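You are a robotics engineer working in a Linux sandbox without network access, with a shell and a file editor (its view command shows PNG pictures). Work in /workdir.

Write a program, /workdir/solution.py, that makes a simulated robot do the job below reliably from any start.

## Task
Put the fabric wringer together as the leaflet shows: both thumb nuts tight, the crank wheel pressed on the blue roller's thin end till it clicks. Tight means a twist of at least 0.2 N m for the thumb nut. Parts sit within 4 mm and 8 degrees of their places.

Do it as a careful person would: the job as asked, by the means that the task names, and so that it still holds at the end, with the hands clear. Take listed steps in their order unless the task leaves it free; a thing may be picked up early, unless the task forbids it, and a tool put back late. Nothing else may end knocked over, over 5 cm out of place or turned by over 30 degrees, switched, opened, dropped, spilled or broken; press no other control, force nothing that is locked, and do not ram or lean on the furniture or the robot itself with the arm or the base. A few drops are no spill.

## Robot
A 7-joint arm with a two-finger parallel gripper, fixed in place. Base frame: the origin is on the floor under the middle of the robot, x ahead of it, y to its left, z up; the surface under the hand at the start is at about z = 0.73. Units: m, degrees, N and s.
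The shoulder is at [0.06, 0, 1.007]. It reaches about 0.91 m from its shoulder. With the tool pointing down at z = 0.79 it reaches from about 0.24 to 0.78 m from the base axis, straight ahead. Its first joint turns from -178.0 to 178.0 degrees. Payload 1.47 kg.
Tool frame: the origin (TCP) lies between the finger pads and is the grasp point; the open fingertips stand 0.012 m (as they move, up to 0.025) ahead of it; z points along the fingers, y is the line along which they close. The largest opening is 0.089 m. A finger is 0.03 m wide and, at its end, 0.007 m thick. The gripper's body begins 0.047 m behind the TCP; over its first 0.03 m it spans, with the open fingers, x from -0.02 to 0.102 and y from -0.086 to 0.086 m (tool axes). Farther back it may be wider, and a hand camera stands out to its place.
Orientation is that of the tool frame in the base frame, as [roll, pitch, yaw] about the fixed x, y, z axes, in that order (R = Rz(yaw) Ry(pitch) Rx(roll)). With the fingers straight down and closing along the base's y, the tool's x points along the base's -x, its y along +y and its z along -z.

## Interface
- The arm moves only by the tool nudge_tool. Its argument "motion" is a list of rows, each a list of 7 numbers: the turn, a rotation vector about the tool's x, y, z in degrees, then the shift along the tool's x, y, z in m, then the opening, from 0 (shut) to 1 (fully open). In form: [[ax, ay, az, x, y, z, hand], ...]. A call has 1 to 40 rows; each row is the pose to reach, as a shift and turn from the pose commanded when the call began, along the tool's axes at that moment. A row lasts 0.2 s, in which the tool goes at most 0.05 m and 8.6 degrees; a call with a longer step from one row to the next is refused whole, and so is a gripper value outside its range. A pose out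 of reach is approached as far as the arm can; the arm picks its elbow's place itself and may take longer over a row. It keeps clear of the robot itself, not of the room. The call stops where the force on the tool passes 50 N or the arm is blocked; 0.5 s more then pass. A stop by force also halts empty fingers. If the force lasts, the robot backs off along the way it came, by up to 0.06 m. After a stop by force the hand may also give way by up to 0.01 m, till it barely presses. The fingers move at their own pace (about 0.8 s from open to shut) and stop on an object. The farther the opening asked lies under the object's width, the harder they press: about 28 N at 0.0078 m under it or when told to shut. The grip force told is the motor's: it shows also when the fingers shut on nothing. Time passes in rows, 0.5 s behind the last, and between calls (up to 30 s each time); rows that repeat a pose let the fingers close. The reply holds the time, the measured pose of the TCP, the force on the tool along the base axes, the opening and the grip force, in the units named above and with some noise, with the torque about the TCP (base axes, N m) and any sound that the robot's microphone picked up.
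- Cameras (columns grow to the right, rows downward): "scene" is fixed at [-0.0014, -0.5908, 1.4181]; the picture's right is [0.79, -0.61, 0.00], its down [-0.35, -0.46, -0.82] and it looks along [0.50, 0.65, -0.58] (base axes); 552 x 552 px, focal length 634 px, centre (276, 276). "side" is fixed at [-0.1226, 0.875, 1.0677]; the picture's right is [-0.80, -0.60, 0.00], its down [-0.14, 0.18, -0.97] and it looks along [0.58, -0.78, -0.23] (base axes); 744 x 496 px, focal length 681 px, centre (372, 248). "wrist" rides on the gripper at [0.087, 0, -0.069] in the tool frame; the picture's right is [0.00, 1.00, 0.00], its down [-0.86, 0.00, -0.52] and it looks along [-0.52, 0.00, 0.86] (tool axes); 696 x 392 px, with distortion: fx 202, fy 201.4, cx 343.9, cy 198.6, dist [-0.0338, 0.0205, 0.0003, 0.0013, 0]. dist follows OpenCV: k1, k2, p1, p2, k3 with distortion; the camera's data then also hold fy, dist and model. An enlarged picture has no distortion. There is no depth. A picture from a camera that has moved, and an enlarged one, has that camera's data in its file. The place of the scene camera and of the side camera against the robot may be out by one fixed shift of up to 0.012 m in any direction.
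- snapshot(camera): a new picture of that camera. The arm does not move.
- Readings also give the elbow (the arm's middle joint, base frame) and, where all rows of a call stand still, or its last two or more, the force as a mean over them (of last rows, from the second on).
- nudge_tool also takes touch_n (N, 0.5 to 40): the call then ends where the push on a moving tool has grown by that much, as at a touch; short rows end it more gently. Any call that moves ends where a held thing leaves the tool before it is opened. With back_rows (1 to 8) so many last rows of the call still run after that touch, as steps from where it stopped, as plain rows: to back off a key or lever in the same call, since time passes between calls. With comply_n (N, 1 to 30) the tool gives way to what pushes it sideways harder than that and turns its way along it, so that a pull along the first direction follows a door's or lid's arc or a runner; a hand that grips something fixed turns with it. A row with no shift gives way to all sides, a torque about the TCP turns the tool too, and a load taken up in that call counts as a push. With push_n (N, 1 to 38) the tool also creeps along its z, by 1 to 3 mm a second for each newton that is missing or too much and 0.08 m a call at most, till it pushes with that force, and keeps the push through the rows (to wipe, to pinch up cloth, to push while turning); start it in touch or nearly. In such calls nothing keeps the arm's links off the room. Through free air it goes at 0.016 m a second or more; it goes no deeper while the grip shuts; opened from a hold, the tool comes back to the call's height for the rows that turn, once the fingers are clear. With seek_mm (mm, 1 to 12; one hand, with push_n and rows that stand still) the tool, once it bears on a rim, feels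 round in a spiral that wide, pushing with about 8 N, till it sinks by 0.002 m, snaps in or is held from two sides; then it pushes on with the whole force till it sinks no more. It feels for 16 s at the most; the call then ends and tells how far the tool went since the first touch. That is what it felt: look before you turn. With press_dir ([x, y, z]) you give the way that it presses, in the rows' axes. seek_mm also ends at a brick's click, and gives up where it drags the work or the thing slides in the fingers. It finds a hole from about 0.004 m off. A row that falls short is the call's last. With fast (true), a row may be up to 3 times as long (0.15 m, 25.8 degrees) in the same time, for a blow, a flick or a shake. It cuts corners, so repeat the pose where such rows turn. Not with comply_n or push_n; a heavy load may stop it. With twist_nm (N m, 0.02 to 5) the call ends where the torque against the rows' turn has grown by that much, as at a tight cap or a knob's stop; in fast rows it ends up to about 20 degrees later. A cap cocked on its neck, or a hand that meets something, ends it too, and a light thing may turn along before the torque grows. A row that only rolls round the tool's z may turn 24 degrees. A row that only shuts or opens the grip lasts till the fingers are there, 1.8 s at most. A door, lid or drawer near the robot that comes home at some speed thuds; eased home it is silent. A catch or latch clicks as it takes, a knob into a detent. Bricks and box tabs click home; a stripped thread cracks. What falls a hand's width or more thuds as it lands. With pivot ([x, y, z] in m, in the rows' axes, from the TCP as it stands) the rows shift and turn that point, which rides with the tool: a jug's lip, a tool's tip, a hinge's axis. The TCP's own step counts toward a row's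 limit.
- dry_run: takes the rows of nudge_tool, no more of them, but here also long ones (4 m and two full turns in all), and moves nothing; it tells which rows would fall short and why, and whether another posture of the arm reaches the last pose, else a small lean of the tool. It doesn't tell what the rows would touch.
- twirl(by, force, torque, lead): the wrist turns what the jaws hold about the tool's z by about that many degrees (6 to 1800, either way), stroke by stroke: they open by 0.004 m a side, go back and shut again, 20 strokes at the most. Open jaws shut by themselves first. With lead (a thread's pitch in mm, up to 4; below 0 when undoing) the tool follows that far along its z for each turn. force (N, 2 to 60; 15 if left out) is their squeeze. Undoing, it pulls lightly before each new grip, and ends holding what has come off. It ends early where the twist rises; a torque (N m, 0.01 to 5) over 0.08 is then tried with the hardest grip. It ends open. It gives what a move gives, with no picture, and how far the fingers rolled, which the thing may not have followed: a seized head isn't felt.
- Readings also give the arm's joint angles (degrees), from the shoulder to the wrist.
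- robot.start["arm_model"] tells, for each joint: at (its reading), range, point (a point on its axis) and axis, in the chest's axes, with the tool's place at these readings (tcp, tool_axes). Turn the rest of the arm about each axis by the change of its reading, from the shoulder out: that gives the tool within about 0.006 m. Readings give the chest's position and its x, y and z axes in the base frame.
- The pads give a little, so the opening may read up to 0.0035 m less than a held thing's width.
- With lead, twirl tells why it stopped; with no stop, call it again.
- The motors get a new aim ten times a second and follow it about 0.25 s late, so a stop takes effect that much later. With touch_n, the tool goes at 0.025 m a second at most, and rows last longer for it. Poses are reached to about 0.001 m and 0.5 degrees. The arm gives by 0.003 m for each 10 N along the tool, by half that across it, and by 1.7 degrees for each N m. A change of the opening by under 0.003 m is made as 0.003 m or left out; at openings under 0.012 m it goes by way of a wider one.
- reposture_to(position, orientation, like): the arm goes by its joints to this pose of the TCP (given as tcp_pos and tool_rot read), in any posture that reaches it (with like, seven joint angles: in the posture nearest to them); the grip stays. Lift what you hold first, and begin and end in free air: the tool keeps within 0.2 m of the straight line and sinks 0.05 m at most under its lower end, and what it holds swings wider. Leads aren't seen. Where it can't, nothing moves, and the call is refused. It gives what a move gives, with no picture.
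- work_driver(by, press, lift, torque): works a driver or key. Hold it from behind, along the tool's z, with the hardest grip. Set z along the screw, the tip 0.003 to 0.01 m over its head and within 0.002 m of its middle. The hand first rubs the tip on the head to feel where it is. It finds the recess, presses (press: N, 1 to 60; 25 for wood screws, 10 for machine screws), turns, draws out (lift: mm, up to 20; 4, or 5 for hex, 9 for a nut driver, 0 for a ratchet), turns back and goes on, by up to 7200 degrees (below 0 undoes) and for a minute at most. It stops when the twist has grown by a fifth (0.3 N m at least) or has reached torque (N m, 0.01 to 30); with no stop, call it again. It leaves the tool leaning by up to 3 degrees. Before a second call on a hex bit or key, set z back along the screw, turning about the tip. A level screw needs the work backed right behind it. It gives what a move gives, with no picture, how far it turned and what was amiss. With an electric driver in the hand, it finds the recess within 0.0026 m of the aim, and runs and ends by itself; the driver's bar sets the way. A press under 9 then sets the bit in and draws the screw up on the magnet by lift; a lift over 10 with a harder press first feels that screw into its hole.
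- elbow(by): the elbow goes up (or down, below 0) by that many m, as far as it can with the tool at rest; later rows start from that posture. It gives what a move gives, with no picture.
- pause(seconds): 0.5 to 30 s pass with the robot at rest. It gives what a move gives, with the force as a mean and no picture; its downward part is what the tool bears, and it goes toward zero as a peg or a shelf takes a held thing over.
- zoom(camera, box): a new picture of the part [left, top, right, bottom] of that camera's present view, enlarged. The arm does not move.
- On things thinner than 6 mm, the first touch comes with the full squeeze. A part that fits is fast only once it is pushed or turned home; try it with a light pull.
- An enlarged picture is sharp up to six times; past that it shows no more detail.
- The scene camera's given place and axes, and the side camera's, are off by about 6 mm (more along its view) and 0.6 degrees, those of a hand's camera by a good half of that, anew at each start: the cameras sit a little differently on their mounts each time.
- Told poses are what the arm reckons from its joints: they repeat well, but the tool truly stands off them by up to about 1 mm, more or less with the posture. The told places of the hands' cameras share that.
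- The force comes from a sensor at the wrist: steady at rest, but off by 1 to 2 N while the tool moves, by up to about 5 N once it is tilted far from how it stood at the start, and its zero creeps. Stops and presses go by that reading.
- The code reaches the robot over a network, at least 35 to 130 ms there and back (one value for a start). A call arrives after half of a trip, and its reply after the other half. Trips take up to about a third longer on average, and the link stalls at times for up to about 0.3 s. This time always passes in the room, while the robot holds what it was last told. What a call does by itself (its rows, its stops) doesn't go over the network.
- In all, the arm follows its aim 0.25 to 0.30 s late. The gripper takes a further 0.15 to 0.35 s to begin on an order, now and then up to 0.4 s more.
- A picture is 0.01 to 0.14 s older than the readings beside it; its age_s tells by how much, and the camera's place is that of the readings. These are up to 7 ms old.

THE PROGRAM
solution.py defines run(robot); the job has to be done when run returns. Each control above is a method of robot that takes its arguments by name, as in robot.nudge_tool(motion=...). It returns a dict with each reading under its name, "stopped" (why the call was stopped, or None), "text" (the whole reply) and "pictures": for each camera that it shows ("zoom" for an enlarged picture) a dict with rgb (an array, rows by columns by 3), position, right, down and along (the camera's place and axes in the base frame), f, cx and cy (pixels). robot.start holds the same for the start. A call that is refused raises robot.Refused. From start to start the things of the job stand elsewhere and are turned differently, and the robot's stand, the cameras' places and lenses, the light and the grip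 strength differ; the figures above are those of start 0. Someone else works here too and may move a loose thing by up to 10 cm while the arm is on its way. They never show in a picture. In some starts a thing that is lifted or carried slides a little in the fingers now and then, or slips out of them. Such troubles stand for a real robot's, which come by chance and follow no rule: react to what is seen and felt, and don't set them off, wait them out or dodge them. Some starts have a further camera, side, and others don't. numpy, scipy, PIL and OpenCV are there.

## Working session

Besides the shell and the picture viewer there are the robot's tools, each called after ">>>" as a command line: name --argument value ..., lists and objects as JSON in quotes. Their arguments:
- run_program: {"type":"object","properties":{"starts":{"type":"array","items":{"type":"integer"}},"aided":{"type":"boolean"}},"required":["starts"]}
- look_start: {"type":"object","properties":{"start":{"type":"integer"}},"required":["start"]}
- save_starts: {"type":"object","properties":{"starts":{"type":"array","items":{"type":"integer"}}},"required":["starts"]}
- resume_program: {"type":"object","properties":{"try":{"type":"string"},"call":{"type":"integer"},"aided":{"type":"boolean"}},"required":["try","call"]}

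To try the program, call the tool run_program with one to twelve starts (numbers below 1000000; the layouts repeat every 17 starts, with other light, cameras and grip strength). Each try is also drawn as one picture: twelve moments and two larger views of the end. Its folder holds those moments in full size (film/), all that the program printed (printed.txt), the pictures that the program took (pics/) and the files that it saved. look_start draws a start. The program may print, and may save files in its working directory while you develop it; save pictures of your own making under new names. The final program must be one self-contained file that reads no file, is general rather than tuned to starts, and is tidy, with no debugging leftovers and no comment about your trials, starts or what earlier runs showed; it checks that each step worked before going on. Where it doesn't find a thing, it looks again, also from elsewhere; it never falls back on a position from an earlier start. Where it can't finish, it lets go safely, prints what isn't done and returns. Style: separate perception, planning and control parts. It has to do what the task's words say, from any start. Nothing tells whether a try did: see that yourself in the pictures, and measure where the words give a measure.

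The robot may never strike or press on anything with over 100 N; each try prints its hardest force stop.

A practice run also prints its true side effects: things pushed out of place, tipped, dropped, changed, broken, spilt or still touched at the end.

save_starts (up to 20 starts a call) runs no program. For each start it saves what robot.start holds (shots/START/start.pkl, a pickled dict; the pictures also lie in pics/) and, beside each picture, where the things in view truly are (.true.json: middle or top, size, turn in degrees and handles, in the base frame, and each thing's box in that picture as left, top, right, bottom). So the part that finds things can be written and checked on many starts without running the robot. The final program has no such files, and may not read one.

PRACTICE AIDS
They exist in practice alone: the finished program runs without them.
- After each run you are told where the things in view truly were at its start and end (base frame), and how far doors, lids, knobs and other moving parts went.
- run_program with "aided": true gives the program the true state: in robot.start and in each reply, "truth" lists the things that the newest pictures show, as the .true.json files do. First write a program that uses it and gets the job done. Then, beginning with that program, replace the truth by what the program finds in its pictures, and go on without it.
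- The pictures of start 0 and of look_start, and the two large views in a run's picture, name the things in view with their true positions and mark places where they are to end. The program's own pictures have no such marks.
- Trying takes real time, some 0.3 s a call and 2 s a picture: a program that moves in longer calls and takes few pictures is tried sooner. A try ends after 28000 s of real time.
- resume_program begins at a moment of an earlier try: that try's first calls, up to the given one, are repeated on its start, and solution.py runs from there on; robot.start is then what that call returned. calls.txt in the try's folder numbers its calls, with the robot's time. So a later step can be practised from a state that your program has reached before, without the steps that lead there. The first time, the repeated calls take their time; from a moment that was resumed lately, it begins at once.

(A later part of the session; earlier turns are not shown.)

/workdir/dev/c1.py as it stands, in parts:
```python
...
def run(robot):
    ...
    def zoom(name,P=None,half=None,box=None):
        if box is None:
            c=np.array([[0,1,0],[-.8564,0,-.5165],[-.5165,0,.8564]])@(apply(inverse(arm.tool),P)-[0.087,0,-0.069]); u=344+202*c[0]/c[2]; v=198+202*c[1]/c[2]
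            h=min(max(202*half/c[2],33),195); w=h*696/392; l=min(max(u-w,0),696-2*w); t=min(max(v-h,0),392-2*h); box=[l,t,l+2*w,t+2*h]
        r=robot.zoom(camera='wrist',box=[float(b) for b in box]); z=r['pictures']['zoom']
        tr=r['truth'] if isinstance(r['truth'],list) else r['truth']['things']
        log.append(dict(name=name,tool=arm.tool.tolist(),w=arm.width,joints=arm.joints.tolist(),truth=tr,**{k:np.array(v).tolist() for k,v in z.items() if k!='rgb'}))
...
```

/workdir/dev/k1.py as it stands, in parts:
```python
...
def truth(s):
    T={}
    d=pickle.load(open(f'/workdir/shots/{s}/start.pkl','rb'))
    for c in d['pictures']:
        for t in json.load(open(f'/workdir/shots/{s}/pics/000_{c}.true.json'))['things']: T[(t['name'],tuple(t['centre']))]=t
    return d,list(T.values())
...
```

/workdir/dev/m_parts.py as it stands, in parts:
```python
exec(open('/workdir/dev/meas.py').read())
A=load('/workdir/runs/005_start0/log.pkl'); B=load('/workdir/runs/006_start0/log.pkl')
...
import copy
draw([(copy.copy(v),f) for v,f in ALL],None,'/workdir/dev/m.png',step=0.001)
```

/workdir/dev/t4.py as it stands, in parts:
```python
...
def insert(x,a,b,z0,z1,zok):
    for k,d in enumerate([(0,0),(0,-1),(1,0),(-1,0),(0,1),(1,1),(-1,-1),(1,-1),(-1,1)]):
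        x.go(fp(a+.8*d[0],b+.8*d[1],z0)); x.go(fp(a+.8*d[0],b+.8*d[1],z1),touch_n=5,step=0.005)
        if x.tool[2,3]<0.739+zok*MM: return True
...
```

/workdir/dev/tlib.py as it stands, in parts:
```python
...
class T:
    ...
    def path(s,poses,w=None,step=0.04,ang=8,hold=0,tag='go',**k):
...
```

>>> run_program --starts '[9,10,11,12,13,15,16]' --aided true

```text
start 9: the program ran to its end; ended at 79 s after 76 calls; force stops 0; side effects: none; picture: runs/014_start9/film.png
truly, at the start (base frame, m): wringer frame middle [0.421, 0.355, 0.819], turned -44.0 degrees; drip pan middle [0.615, 0.082, 0.747], turned -44.0 degrees; blue drive roller middle [0.202, 0.553, 0.764], turned -134.0 degrees; white roller middle [0.245, 0.612, 0.764], turned -134.0 degrees; top bar middle [0.125, 0.489, 0.745], turned -44.0 degrees; brass bearing middle [0.425, 0.19, 0.748], turned 28.0 degrees; pressure block middle [0.486, 0.204, 0.752], turned -31.0 degrees; red spring middle [0.309, 0.314, 0.749], turned 108.0 degrees; guide rod middle [0.653, 0.163, 0.757], turned 46.0 degrees; brass bearing middle [0.265, 0.232, 0.748], turned -44.0 degrees; pressure block middle [0.292, 0.168, 0.752], turned 25.0 degrees; red spring middle [0.324, 0.141, 0.749], turned -152.0 degrees; guide rod middle [0.687, 0.198, 0.757], turned 46.0 degrees; thumb nut middle [0.464, 0.096, 0.746], turned -44.0 degrees; thumb nut middle [0.509, 0.053, 0.746], turned -44.0 degrees; crank wheel middle [0.574, -0.018, 0.767], turned -44.0 degrees
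truly, at the end (base frame, m): wringer frame middle [0.421, 0.355, 0.819], turned -44.0 degrees; drip pan middle [0.615, 0.082, 0.747], turned -44.0 degrees; blue drive roller middle [0.202, 0.553, 0.764], turned -134.0 degrees; white roller middle [0.245, 0.612, 0.764], turned -134.0 degrees; top bar middle [0.125, 0.489, 0.745], turned -44.0 degrees; brass bearing middle [0.425, 0.19, 0.748], turned 28.0 degrees; pressure block middle [0.486, 0.204, 0.752], turned -31.0 degrees; red spring middle [0.309, 0.314, 0.749], turned 108.0 degrees; guide rod middle [0.653, 0.163, 0.757], turned 46.0 degrees; brass bearing middle [0.265, 0.232, 0.748], turned -44.0 degrees; pressure block middle [0.292, 0.168, 0.752], turned 25.0 degrees; red spring middle [0.324, 0.141, 0.749], turned -152.0 degrees; guide rod middle [0.687, 0.198, 0.757], turned 46.0 degrees; thumb nut middle [0.464, 0.096, 0.746], turned -44.0 degrees; thumb nut middle [0.509, 0.053, 0.746], turned -44.0 degrees; crank wheel middle [0.574, -0.018, 0.767], turned -44.0 degrees
.............................................................................................................................................................................................................................................................................................................................................................................................................................................................................................................................................................................................................................................................................................................................................................................................................................................................................................................................................................................................................................................................................................................................................................................................................................................................................................................................................................................................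......................................................................................................................................................................................................................................................................................................................................................................................................................................................................................................................................................................................................................................................................................................................................................................................................................................................................................................................................................................................................................................................................................................................................................................................................

start 10: the program ran to its end; ended at 84 s after 76 calls; force stops 0; side effects: none; picture: runs/014_start10/film.png
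truly, at the start (base frame, m): wringer frame middle [0.477, 0.431, 0.819], turned -45.0 degrees; drip pan middle [0.666, 0.155, 0.747], turned -45.0 degrees; blue drive roller middle [0.262, 0.634, 0.764], turned -135.0 degrees; white roller middle [0.306, 0.692, 0.764], turned -135.0 degrees; top bar middle [0.184, 0.571, 0.745], turned -45.0 degrees; brass bearing middle [0.345, 0.434, 0.748], turned -169.0 degrees; pressure block middle [0.307, 0.472, 0.752], turned 139.0 degrees; red spring middle [0.415, 0.336, 0.749], turned 64.0 degrees; guide rod middle [0.706, 0.236, 0.757], turned 45.0 degrees; brass bearing middle [0.435, 0.162, 0.748], turned -165.0 degrees; pressure block middle [0.349, 0.267, 0.752], turned -176.0 degrees; red spring middle [0.305, 0.326, 0.749], turned -7.0 degrees; guide rod middle [0.74, 0.269, 0.757], turned 45.0 degrees; thumb nut middle [0.377, 0.374, 0.746], turned 179.0 degrees; thumb nut middle [0.559, 0.128, 0.746], turned -45.0 degrees; crank wheel middle [0.623, 0.056, 0.767], turned -45.0 degrees
truly, at the end (base frame, m): wringer frame middle [0.477, 0.431, 0.819], turned -45.0 degrees; drip pan middle [0.666, 0.155, 0.747], turned -45.0 degrees; blue drive roller middle [0.262, 0.634, 0.764], turned -135.0 degrees; white roller middle [0.306, 0.692, 0.764], turned -135.0 degrees; top bar middle [0.184, 0.571, 0.745], turned -45.0 degrees; brass bearing middle [0.345, 0.434, 0.748], turned -169.0 degrees; pressure block middle [0.307, 0.472, 0.752], turned 139.0 degrees; red spring middle [0.415, 0.336, 0.749], turned 64.0 degrees; guide rod middle [0.706, 0.236, 0.757], turned 45.0 degrees; brass bearing middle [0.435, 0.162, 0.748], turned -165.0 degrees; pressure block middle [0.349, 0.267, 0.752], turned -176.0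 degrees; red spring middle [0.305, 0.326, 0.749], turned -7.0 degrees; guide rod middle [0.74, 0.269, 0.757], turned 45.0 degrees; thumb nut middle [0.377, 0.374, 0.746], turned 179.0 degrees; thumb nut middle [0.559, 0.128, 0.746], turned -45.0 degrees; crank wheel middle [0.623, 0.056, 0.767], turned -45.0 degrees
.................................................................................................................................................................................................................................................................................................................................................................................................................................................................................................................................................................................................................................................................................................................................................................................................................................................................................................................................................................................................................................................................................................................................................................................................................................................................................................................................................................................................................................................................................................................................................................................................................................................................................................................................................................................................................................................................................................................................................................................................................................................................................................................................................................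..................................................................................................................................................................................................................................................................................................................................................................................................................................

start 11: the program ran to its end; ended at 85 s after 76 calls; force stops 0; side effects: none; picture: runs/014_start11/film.png
truly, at the start (base frame, m): wringer frame middle [0.638, 0.02, 0.819], turned -90.0 degrees; drip pan middle [0.578, -0.31, 0.747], turned -90.0 degrees; blue drive roller middle [0.628, 0.315, 0.764], turned -180.0 degrees; white roller middle [0.7, 0.325, 0.764], turned -180.0 degrees; top bar middle [0.528, 0.325, 0.745], turned -90.0 degrees; brass bearing middle [0.44, 0.068, 0.748], turned 88.0 degrees; pressure block middle [0.608, -0.131, 0.752], turned -12.0 degrees; red spring middle [0.436, -0.01, 0.749], turned -144.0 degrees; guide rod middle [0.663, -0.28, 0.757], turned 0.0 degrees; brass bearing middle [0.537, 0.134, 0.748], turned -62.0 degrees; pressure block middle [0.433, 0.108, 0.752], turned -115.0 degrees; red spring middle [0.571, -0.131, 0.749], turned -43.0 degrees; guide rod middle [0.711, -0.28, 0.757], turned 0.0 degrees; thumb nut middle [0.49, 0.043, 0.746], turned -26.0 degrees; thumb nut middle [0.417, -0.133, 0.746], turned 32.0 degrees; crank wheel middle [0.478, -0.35, 0.767], turned -90.0 degrees
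truly, at the end (base frame, m): wringer frame middle [0.638, 0.02, 0.819], turned -90.0 degrees; drip pan middle [0.578, -0.31, 0.747], turned -90.0 degrees; blue drive roller middle [0.628, 0.315, 0.764], turned -180.0 degrees; white roller middle [0.7, 0.325, 0.764], turned -180.0 degrees; top bar middle [0.528, 0.325, 0.745], turned -90.0 degrees; brass bearing middle [0.44, 0.068, 0.748], turned 88.0 degrees; pressure block middle [0.608, -0.131, 0.752], turned -12.0 degrees; red spring middle [0.436, -0.01, 0.749], turned -144.0 degrees; guide rod middle [0.663, -0.28, 0.757], turned 0.0 degrees; brass bearing middle [0.537, 0.134, 0.748], turned -62.0 degrees; pressure block middle [0.433, 0.108, 0.752], turned -115.0 degrees; red spring middle [0.571, -0.131, 0.749], turned -43.0 degrees; guide rod middle [0.711, -0.28, 0.757], turned 0.0 degrees; thumb nut middle [0.49, 0.043, 0.746], turned -26.0 degrees; thumb nut middle [0.417, -0.133, 0.746], turned 32.0 degrees; crank wheel middle [0.478, -0.35, 0.767], turned -90.0 degrees
................................................................................................................................................................................................................................................................................................................................................................................................................................................................................................................................................................................................................................................................................................................................................................................................................................................................................................................................................................................................................................................................................................................................................................................................................................................................................................................................................................................................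...................................................................................................................................................................................................................................................................................................................................................................................................................................................................................................................................................................................................................................................................................................................................................................................................................................................................................................................................................................................................................................................................................................................................................................................................

start 12: the program ran to its end; ended at 84 s after 76 calls; force stops 0; side effects: none; picture: runs/014_start12/film.png
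truly, at the start (base frame, m): wringer frame middle [0.494, 0.342, 0.819], turned 41.0 degrees; drip pan middle [0.628, 0.119, 0.747], turned -45.0 degrees; blue drive roller middle [0.221, 0.596, 0.764], turned -135.0 degrees; white roller middle [0.265, 0.654, 0.764], turned -135.0 degrees; top bar middle [0.144, 0.532, 0.745], turned -45.0 degrees; brass bearing middle [0.269, 0.371, 0.748], turned -42.0 degrees; pressure block middle [0.363, 0.419, 0.752], turned -179.0 degrees; red spring middle [0.377, 0.185, 0.749], turned -125.0 degrees; guide rod middle [0.667, 0.2, 0.757], turned 45.0 degrees; brass bearing middle [0.332, 0.344, 0.748], turned 23.0 degrees; pressure block middle [0.294, 0.404, 0.752], turned 28.0 degrees; red spring middle [0.521, 0.231, 0.749], turned 146.0 degrees; guide rod middle [0.701, 0.234, 0.757], turned 45.0 degrees; thumb nut middle [0.237, 0.308, 0.746], turned 175.0 degrees; thumb nut middle [0.521, 0.091, 0.746], turned -45.0 degrees; crank wheel middle [0.585, 0.02, 0.767], turned -45.0 degrees
truly, at the end (base frame, m): wringer frame middle [0.494, 0.342, 0.819], turned 41.0 degrees; drip pan middle [0.628, 0.119, 0.747], turned -45.0 degrees; blue drive roller middle [0.221, 0.596, 0.764], turned -135.0 degrees; white roller middle [0.265, 0.654, 0.764], turned -135.0 degrees; top bar middle [0.144, 0.532, 0.745], turned -45.0 degrees; brass bearing middle [0.269, 0.371, 0.748], turned -42.0 degrees; pressure block middle [0.363, 0.419, 0.752], turned -179.0 degrees; red spring middle [0.377, 0.185, 0.749], turned -125.0 degrees; guide rod middle [0.667, 0.2, 0.757], turned 45.0 degrees; brass bearing middle [0.332, 0.344, 0.748], turned 23.0 degrees; pressure block middle [0.294, 0.404, 0.752], turned 28.0 degrees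; red spring middle [0.521, 0.231, 0.749], turned 146.0 degrees; guide rod middle [0.701, 0.234, 0.757], turned 45.0 degrees; thumb nut middle [0.237, 0.308, 0.746], turned 175.0 degrees; thumb nut middle [0.521, 0.091, 0.746], turned -45.0 degrees; crank wheel middle [0.585, 0.02, 0.767], turned -45.0 degrees
........................................................................................................................................................................................................................................................................................................................................................................................................................................................................................................................................................................................................................................................................................................................................................................................................................................................................................................................................................................................................................................................................................................................................................................................................................................................................................................................................................................................................................................................................................................................................................................................................................................................................................................................................................................................................................................................................................................................................................................................................................................................................................................................................................................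...........................................................................................................................................................................................................................................................................................................................................................................................................................

start 13: the program ran to its end; ended at 84 s after 76 calls; force stops 0; side effects: none; picture: runs/014_start13/film.png
truly, at the start (base frame, m): wringer frame middle [0.438, 0.408, 0.819], turned -46.0 degrees; drip pan middle [0.626, 0.13, 0.747], turned -46.0 degrees; blue drive roller middle [0.225, 0.612, 0.764], turned -136.0 degrees; white roller middle [0.269, 0.669, 0.764], turned -136.0 degrees; top bar middle [0.146, 0.549, 0.745], turned -46.0 degrees; brass bearing middle [0.489, 0.233, 0.748], turned 63.0 degrees; pressure block middle [0.253, 0.378, 0.752], turned 126.0 degrees; red spring middle [0.302, 0.23, 0.749], turned 148.0 degrees; guide rod middle [0.666, 0.211, 0.757], turned 44.0 degrees; brass bearing middle [0.261, 0.295, 0.748], turned 93.0 degrees; pressure block middle [0.324, 0.344, 0.752], turned -77.0 degrees; red spring middle [0.422, 0.255, 0.749], turned -41.0 degrees; guide rod middle [0.7, 0.245, 0.757], turned 44.0 degrees; thumb nut middle [0.398, 0.322, 0.746], turned 37.0 degrees; thumb nut middle [0.35, 0.183, 0.746], turned 83.0 degrees; crank wheel middle [0.583, 0.032, 0.767], turned -46.0 degrees
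truly, at the end (base frame, m): wringer frame middle [0.438, 0.408, 0.819], turned -46.0 degrees; drip pan middle [0.626, 0.13, 0.747], turned -46.0 degrees; blue drive roller middle [0.225, 0.612, 0.764], turned -136.0 degrees; white roller middle [0.269, 0.669, 0.764], turned -136.0 degrees; top bar middle [0.146, 0.549, 0.745], turned -46.0 degrees; brass bearing middle [0.489, 0.233, 0.748], turned 63.0 degrees; pressure block middle [0.253, 0.378, 0.752], turned 126.0 degrees; red spring middle [0.302, 0.23, 0.749], turned 148.0 degrees; guide rod middle [0.666, 0.211, 0.757], turned 44.0 degrees; brass bearing middle [0.261, 0.295, 0.748], turned 93.0 degrees; pressure block middle [0.324, 0.344, 0.752], turned -77.0 degrees; red spring middle [0.422, 0.255, 0.749], turned -41.0 degrees; guide rod middle [0.7, 0.245, 0.757], turned 44.0 degrees; thumb nut middle [0.398, 0.322, 0.746], turned 37.0 degrees; thumb nut middle [0.35, 0.183, 0.746], turned 83.0 degrees; crank wheel middle [0.583, 0.032, 0.767], turned -46.0 degrees
.....................................................................................................................................................................................................................................................................................................................................................................................................................................................................................................................................................................................................................................................................................................................................................................................................................................................................................................................................................................................................................................................................................................................................................................................................................................................................................................................................................................................................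..............................................................................................................................................................................................................................................................................................................................................................................................................................................................................................................................................................................................................................................................................................................................................................................................................................................................................................................................................................................................................................................................................................................................................................................................

start 15: the program ran to its end; ended at 78 s after 71 calls; force stops 0; side effects: none; picture: runs/014_start15/film.png
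truly, at the start (base frame, m): wringer frame middle [0.402, 0.501, 0.819], turned -45.0 degrees; drip pan middle [0.593, 0.225, 0.747], turned -45.0 degrees; blue drive roller middle [0.186, 0.702, 0.764], turned -135.0 degrees; white roller middle [0.23, 0.76, 0.764], turned -135.0 degrees; top bar middle [0.108, 0.639, 0.745], turned -45.0 degrees; brass bearing middle [0.269, 0.356, 0.748], turned 133.0 degrees; pressure block middle [0.296, 0.32, 0.752], turned 166.0 degrees; red spring middle [0.126, 0.461, 0.749], turned -169.0 degrees; guide rod middle [0.632, 0.306, 0.757], turned 45.0 degrees; brass bearing middle [0.36, 0.26, 0.748], turned -53.0 degrees; pressure block middle [0.269, 0.487, 0.752], turned 128.0 degrees; red spring middle [0.419, 0.319, 0.749], turned 9.0 degrees; guide rod middle [0.665, 0.34, 0.757], turned 45.0 degrees; thumb nut middle [0.313, 0.454, 0.746], turned -58.0 degrees; thumb nut middle [0.486, 0.197, 0.746], turned -45.0 degrees; crank wheel middle [0.55, 0.126, 0.767], turned -45.0 degrees
truly, at the end (base frame, m): wringer frame middle [0.402, 0.501, 0.819], turned -45.0 degrees; drip pan middle [0.593, 0.225, 0.747], turned -45.0 degrees; blue drive roller middle [0.186, 0.702, 0.764], turned -135.0 degrees; white roller middle [0.23, 0.76, 0.764], turned -135.0 degrees; top bar middle [0.108, 0.639, 0.745], turned -45.0 degrees; brass bearing middle [0.269, 0.356, 0.748], turned 133.0 degrees; pressure block middle [0.296, 0.32, 0.752], turned 166.0 degrees; red spring middle [0.126, 0.461, 0.749], turned -169.0 degrees; guide rod middle [0.632, 0.306, 0.757], turned 45.0 degrees; brass bearing middle [0.36, 0.26, 0.748], turned -53.0 degrees; pressure block middle [0.269, 0.487, 0.752], turned 128.0 degrees; red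 spring middle [0.419, 0.319, 0.749], turned 9.0 degrees; guide rod middle [0.665, 0.34, 0.757], turned 45.0 degrees; thumb nut middle [0.313, 0.454, 0.746], turned -58.0 degrees; thumb nut middle [0.486, 0.197, 0.746], turned -45.0 degrees; crank wheel middle [0.55, 0.126, 0.767], turned -45.0 degrees
................................................................................................................................................................................................................................................................................................................................................................................................................................................................................................................................................................................................................................................................................................................................................................................................................................................................................................................................................................................................................................................................................................................................................................................................................................................................................................................................................................................................................................................................................................................................................................................................................................................................................................................................................................................................................................................................................................................................................................................................................................................................................................................................................................................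...................................................................................................................................................................................................................................................................................................................................................................................................................

start 16: the program ran to its end; ended at 87 s after 76 calls; force stops 0; side effects: none; picture: runs/014_start16/film.png
truly, at the start (base frame, m): wringer frame middle [0.464, 0.313, 0.819], turned -46.0 degrees; drip pan middle [0.652, 0.035, 0.747], turned -46.0 degrees; blue drive roller middle [0.251, 0.517, 0.764], turned -136.0 degrees; white roller middle [0.295, 0.575, 0.764], turned -136.0 degrees; top bar middle [0.172, 0.455, 0.745], turned -46.0 degrees; brass bearing middle [0.219, 0.264, 0.748], turned 54.0 degrees; pressure block middle [0.421, 0.066, 0.752], turned -129.0 degrees; red spring middle [0.318, 0.312, 0.749], turned -164.0 degrees; guide rod middle [0.692, 0.116, 0.757], turned 44.0 degrees; brass bearing middle [0.379, 0.108, 0.748], turned 56.0 degrees; pressure block middle [0.26, 0.304, 0.752], turned 61.0 degrees; red spring middle [0.462, 0.168, 0.749], turned 22.0 degrees; guide rod middle [0.726, 0.15, 0.757], turned 44.0 degrees; thumb nut middle [0.558, 0.188, 0.746], turned -149.0 degrees; thumb nut middle [0.321, 0.127, 0.742], turned 90.0 degrees; crank wheel middle [0.608, -0.063, 0.767], turned -46.0 degrees
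truly, at the end (base frame, m): wringer frame middle [0.464, 0.313, 0.819], turned -46.0 degrees; drip pan middle [0.652, 0.035, 0.747], turned -46.0 degrees; blue drive roller middle [0.251, 0.517, 0.764], turned -136.0 degrees; white roller middle [0.295, 0.575, 0.764], turned -136.0 degrees; top bar middle [0.172, 0.455, 0.745], turned -46.0 degrees; brass bearing middle [0.219, 0.264, 0.748], turned 54.0 degrees; pressure block middle [0.421, 0.066, 0.752], turned -129.0 degrees; red spring middle [0.318, 0.312, 0.749], turned -164.0 degrees; guide rod middle [0.692, 0.116, 0.757], turned 44.0 degrees; brass bearing middle [0.379, 0.108, 0.748], turned 56.0 degrees; pressure block middle [0.26, 0.304, 0.752], turned 61.0 degrees; red spring middle [0.462, 0.168, 0.749], turned 22.0 degrees; guide rod middle [0.726, 0.15, 0.757], turned 44.0 degrees; thumb nut middle [0.558, 0.188, 0.746], turned -149.0 degrees; thumb nut middle [0.321, 0.127, 0.742], turned 90.0 degrees; crank wheel middle [0.608, -0.063, 0.767], turned -46.0 degrees
...............................................................................................................................................................................................................................................................................................................................................................................................................................................................................................................................................................................................................................................................................................................................................................................................................................................................................................................................................................................................................................................................................................................................................................................................................................................................................................................................................................................................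....................................................................................................................................................................................................................................................................................................................................................................................................................................................................................................................................................................................................................................................................................................................................................................................................................................................................................................................................................................................................................................................................................................................................................................................................
```

```bash
cd /workdir && cat > dev/data.py <<'EOF'
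import json,glob,cv2,numpy as np
def rundir(s): return sorted(glob.glob(f'/workdir/runs/01[234]_start{s}'))[-1]
def load(s):
    d=rundir(s); J=json.load(open(d+'/log.json')); fs=sorted(glob.glob(d+'/pics/*_zoom.png'))
    assert len(fs)==len(J['log'])
    for z,f in zip(J['log'],fs): z['file']=f
    return J
def pic(z): return {**{k:z[k] for k in ('position','right','down','along','f','cx','cy')},'rgb':cv2.imread(z['file'])[:,:,::-1].copy()}
EOF
python - <<'EOF'
import sys; sys.path.insert(0,'/workdir/dev')
from data import *
ims=[]
for s in range(17):
    J=load(s); im=cv2.imread(J['log'][0]['file'])[:230,60:640].copy(); cv2.putText(im,str(s),(3,14),0,.6,(255,255,0),2); ims.append(im)
ims.append(ims[0]*0)
cv2.imwrite('/workdir/dev/m.png',np.vstack([np.hstack(ims[i:i+3]) for i in range(0,18,3)]))
print(json.dumps(J['truth'][0])); print(json.dumps(J['truth'][2]))
EOF
grep -h -A1 "^[345]0 " runs/01[34]_start*/printed.txt | grep -v "^--" | cut -c1-150 | grep -v "every row" | head -20; grep -h "unreach\|dry" runs/01[34]_start*/printed.txt | cut -c1-300
```

```text
{"name": "wringer frame", "centre": [0.464, 0.313, 0.819], "size": [0.242, 0.116, 0.16], "yaw": -46.0, "tilt": 0, "foot_top_z": [0.739, 0.899]}
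{"name": "blue drive roller", "centre": [0.251, 0.517, 0.764], "size": [0.036, 0.036, 0.258], "yaw": -136.0, "tilt": 90, "foot_top_z": [0.743, 0.784]}
30 [[  5.  -4.   0. 154. -92.   3.   7.]] [1.411927] [[ 0.269  0.027  0.037]
40 [[  16.   -4.   -4.  153. -134.   11.   54.]] [1.71365516] [[ 0.27   0.057  0.045]
50 [[ 38.  17.  -4. 170.  30. -55. -84.]] [1.81664389] [[ 0.142  0.094 -0.085]
30 [[ 53.  17.  -7. 134. -39.  -1. -49.]] [1.33958522] [[ 0.252  0.269  0.004]
40 [[ 69.  20. -13. 142.  10. -21. -88.]] [1.83234213] [[ 0.186  0.269 -0.043]
50 [[ 63.  26.  -7. 145.  12. -41. -89.]] [1.82388878] [[ 0.168  0.254 -0.085]
30 [[ 27.  36.  -5.  92. -27.  66.  36.]] [0.2224823] [[ 0.486  0.214  0.055]
40 [[ 31.  41.  -6.  87. -33.  74.  41.]] [0.30001904] [[ 0.489  0.252  0.038]
50 [[ 35.  48.  -7.  80. -38.  83.  44.]] [0.38773868] [[ 0.491  0.289  0.013]
30 [[ 53.  17.  -7. 134. -39.  -1. -49.]] [1.33814165] [[ 0.252  0.269  0.004]
40 [[ 69.  20. -13. 142.  10. -21. -88.]] [1.83277823] [[ 0.185  0.269 -0.043]
50 [[ 63.  26.  -7. 145.  12. -41. -89.]] [1.82402739] [[ 0.168  0.254 -0.085]
30 [[ 39.  17.   2. 134. -28.  -2. -65.]] [1.41860763] [[ 0.277  0.242 -0.002]
40 [[ 53.  20.  -8. 142.  -3. -22. -84.]] [1.77287] [[ 0.234  0.235 -0.043]
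50 [[ 52.  26.  -6. 145.   1. -41. -87.]] [1.80169852] [[ 0.214  0.221 -0.085]
30 [[-15.  -7.  -3. 168. -40. -13. -66.]] [1.76257586] [[ 0.19  -0.06  -0.003]
40 [[-11.   0.  -0. 175. -13. -36. -89.]] [1.75132139] [[ 0.154 -0.032 -0.043]
50 [[ -9.  17.  -2. 176. -10. -63. -92.]] [1.79282923] [[ 0.131 -0.027 -0.085]
30 [[ -28.   15.  -10.  133. -110.  -22.  -12.]] [2.48607611] [[ 0.292 -0.232  0.024]
40 [[-41.  14.   1. 152. -57. -30. -71.]] [1.92136585] [[ 0.213 -0.183 -0.041]
unreachable [0.22469491 0.68469491 0.975     ]
unreachable [0.22469491 0.68469491 0.975     ]
unreachable [0.22469491 0.68469491 0.975     ]
unreachable [0.14335534 0.63617157 1.09      ]
unreachable [0.18969491 0.71969491 0.975     ]
```

View /workdir/dev/m.png

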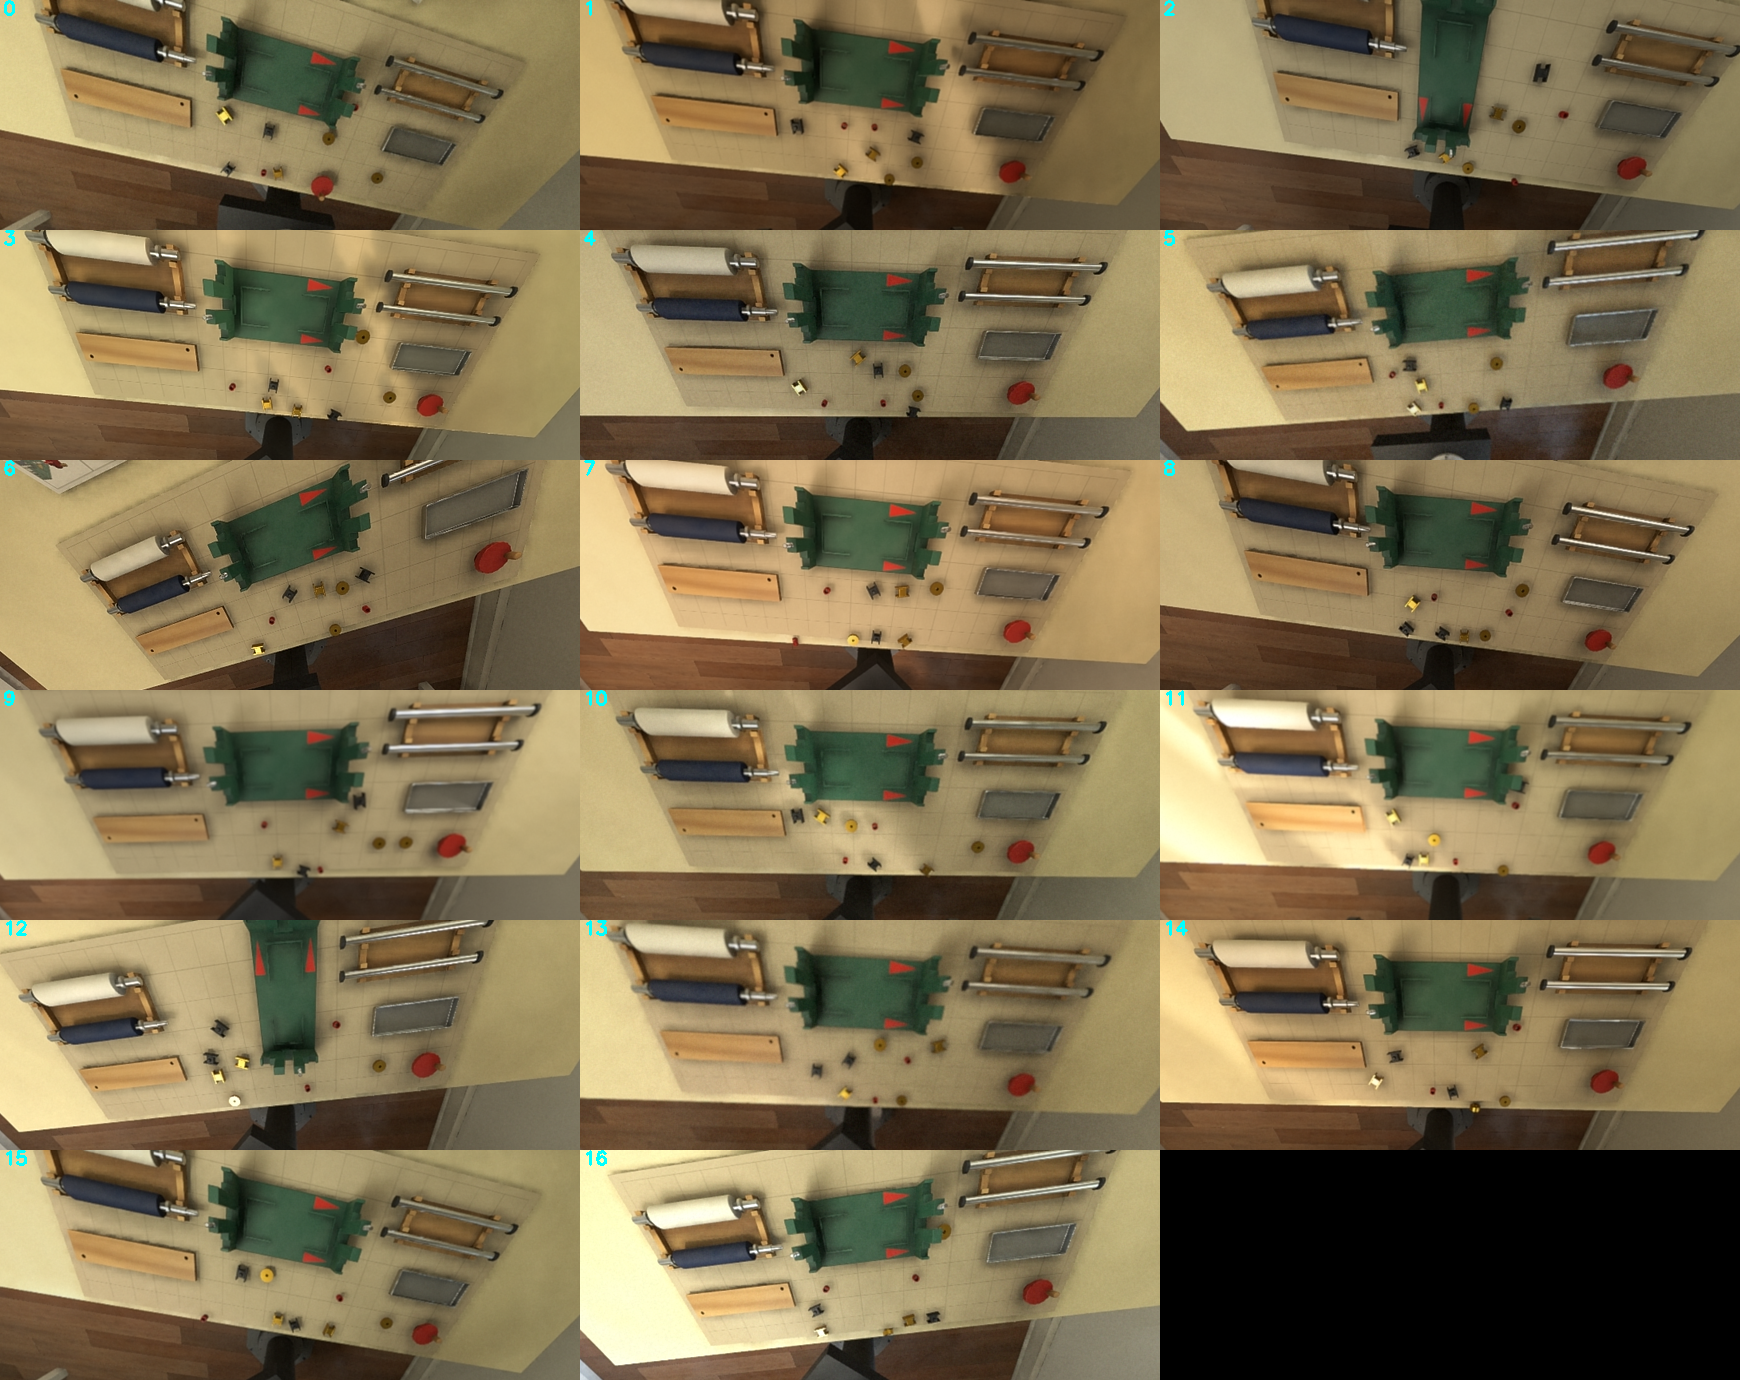

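```bash
cd /workdir && python - <<'EOF'
import sys; sys.path.insert(0,'/workdir/dev')
from data import *
rows=[]
for s in (2,7,9,11,12,13,14,16,4):
    J=load(s); ims=[]
    for z in sorted(J['log'],key=lambda z:z['name']):
        if z['name'] in('brass bearing','pressure block','red spring','thumb nut'):
            im=cv2.imread(z['file'])[46:346,198:498]; im=cv2.resize(im,(200,200),interpolation=cv2.INTER_AREA); cv2.putText(im,str(s),(3,14),0,.6,(255,255,0),2); ims.append(im)
    rows.append(np.hstack(ims))
cv2.imwrite('/workdir/dev/m.png',np.vstack(rows))
EOF
```

```text
(no output)
```

View /workdir/dev/m.png

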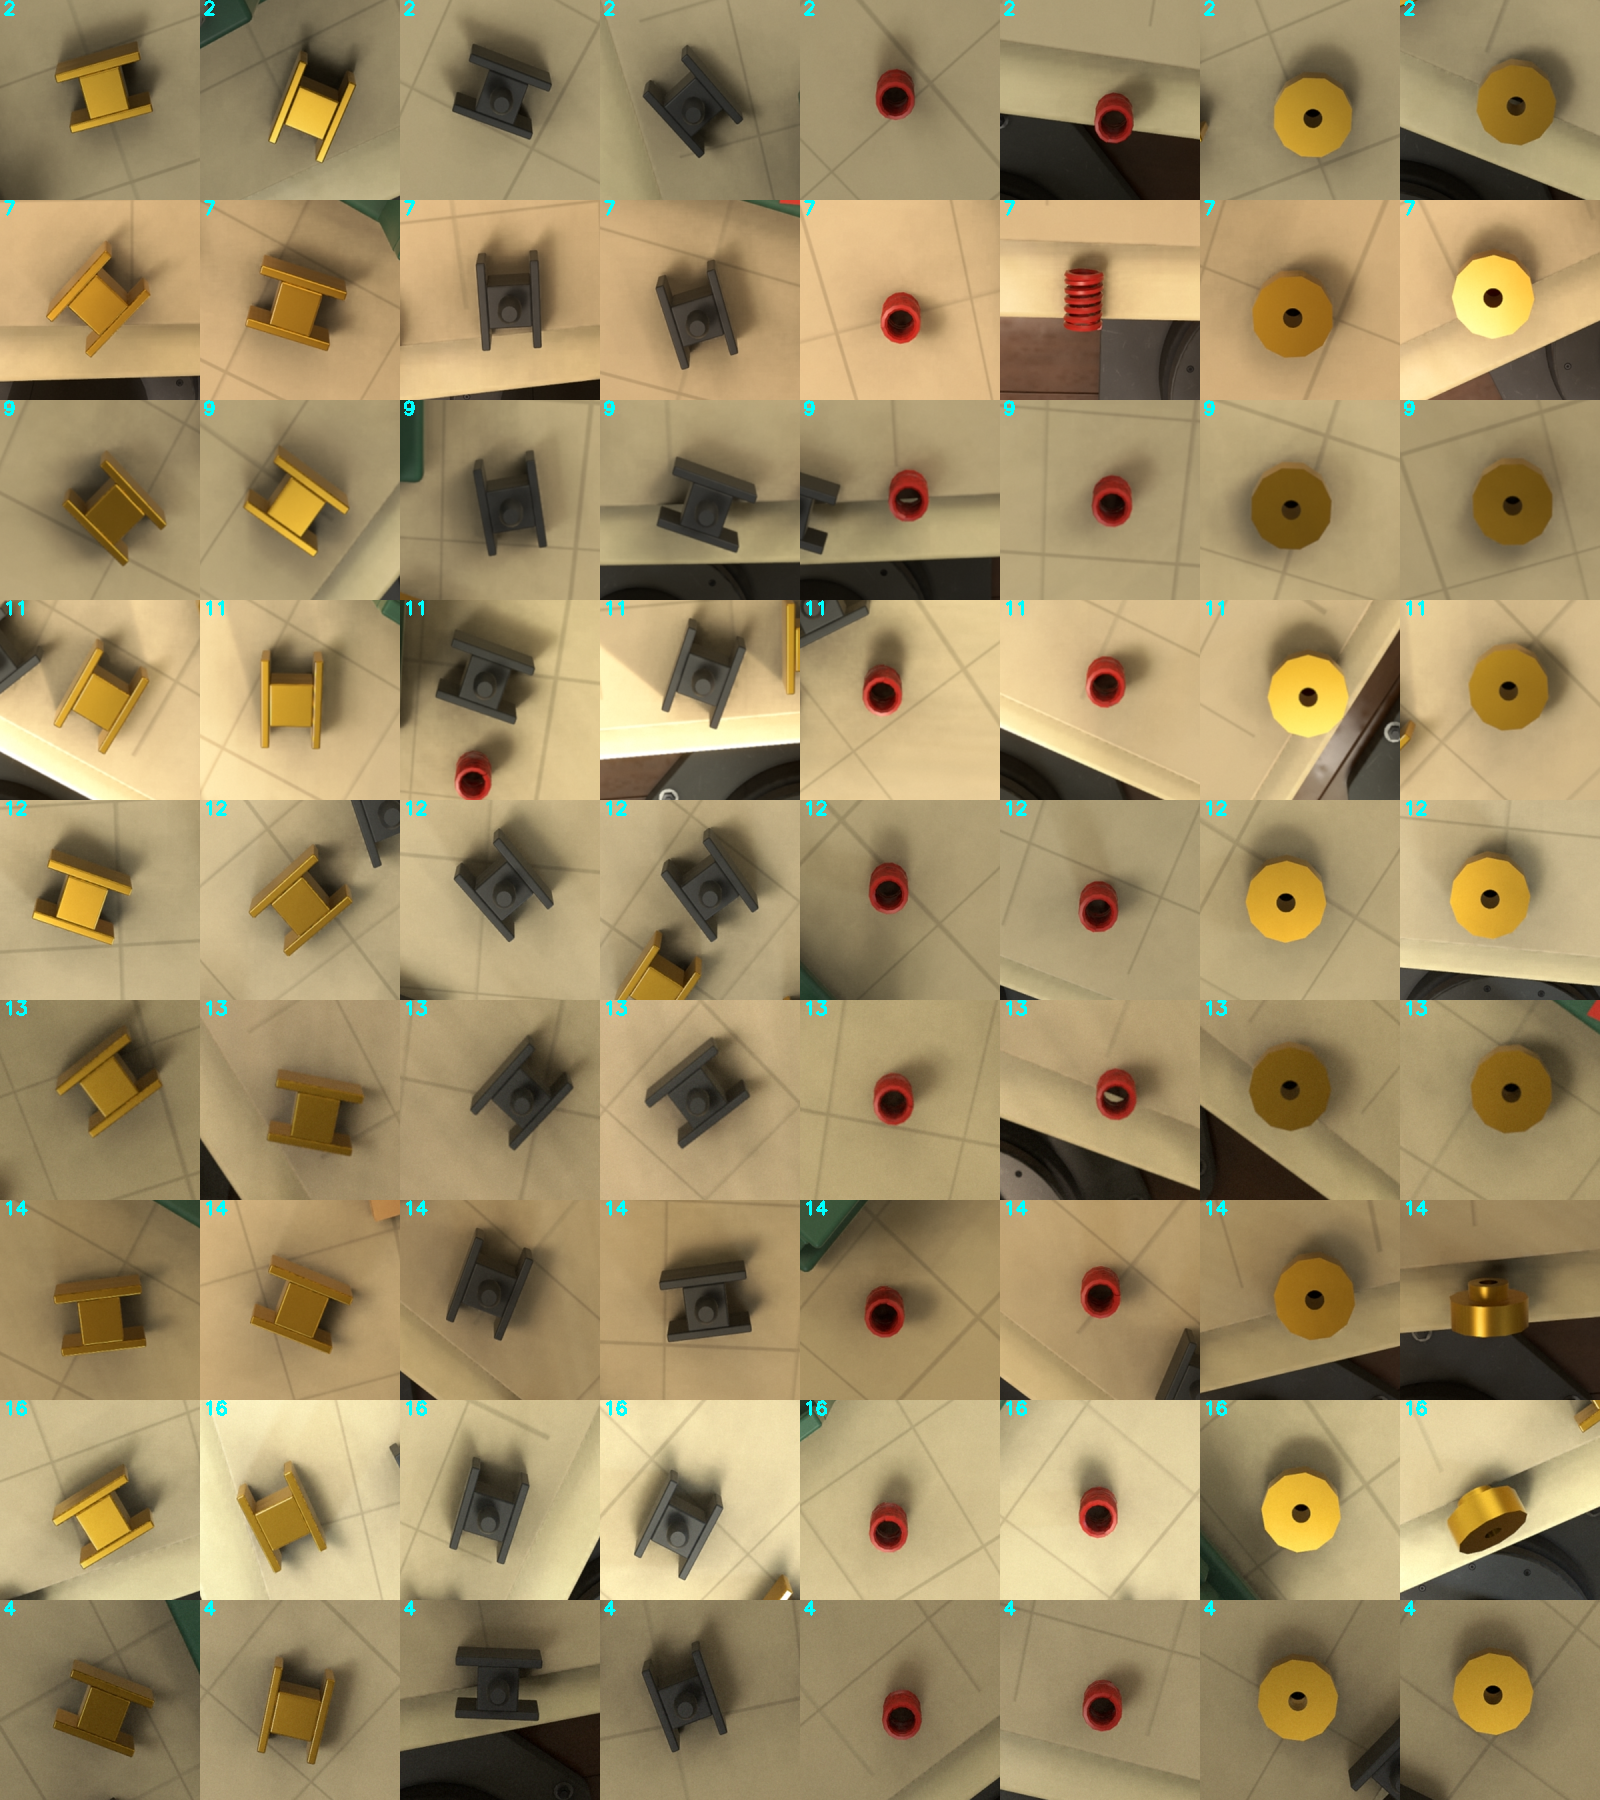

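```bash
cd /workdir && python - <<'EOF'
import sys,pickle; sys.path.insert(0,'/workdir/dev')
from data import *
ims=[]
for s in (0,1,2,5,6,9,11,12,16):
    J=load(s); M=np.array(J['M']); p=pickle.load(open(f'/workdir/shots/{s}/start.pkl','rb'))['pictures']['scene']
    ys,xs=np.meshgrid(np.arange(0.7,-0.55,-0.002),np.arange(0.62,-0.2,-0.002))
    P=np.stack([xs,ys,np.full_like(xs,-0.009)],-1)@M[:3,:3].T+M[:3,3]
    c=(P-p['position'])@np.array([p['right'],p['down'],p['along']]).T
    im=cv2.remap(p['rgb'][:,:,::-1].copy(),(p['cx']+p['f']*c[...,0]/c[...,2]).astype('f4'),(p['cy']+p['f']*c[...,1]/c[...,2]).astype('f4'),1)
    for x in (0.2,0.3,0.4): cv2.line(im,(0,int((0.62-x)/.002)),(625,int((0.62-x)/.002)),(255,255,0),1)
    for y in (-.2,0,0.2,0.4): cv2.line(im,(int((0.7-y)/.002),100),(int((0.7-y)/.002),220),(255,255,0),1)
    cv2.putText(im,str(s),(3,14),0,.6,(255,255,0),2); ims.append(im)
cv2.imwrite('/workdir/dev/m.png',np.vstack([np.hstack(ims[i:i+3]) for i in range(0,9,3)]))
import glob
print({cv2.imread(f).shape for f in glob.glob('/workdir/runs/00[2-4]*/pics/*zoom.png')})
EOF
```

```text
{(552, 552, 3), (390, 696, 3), (496, 744, 3)}
```

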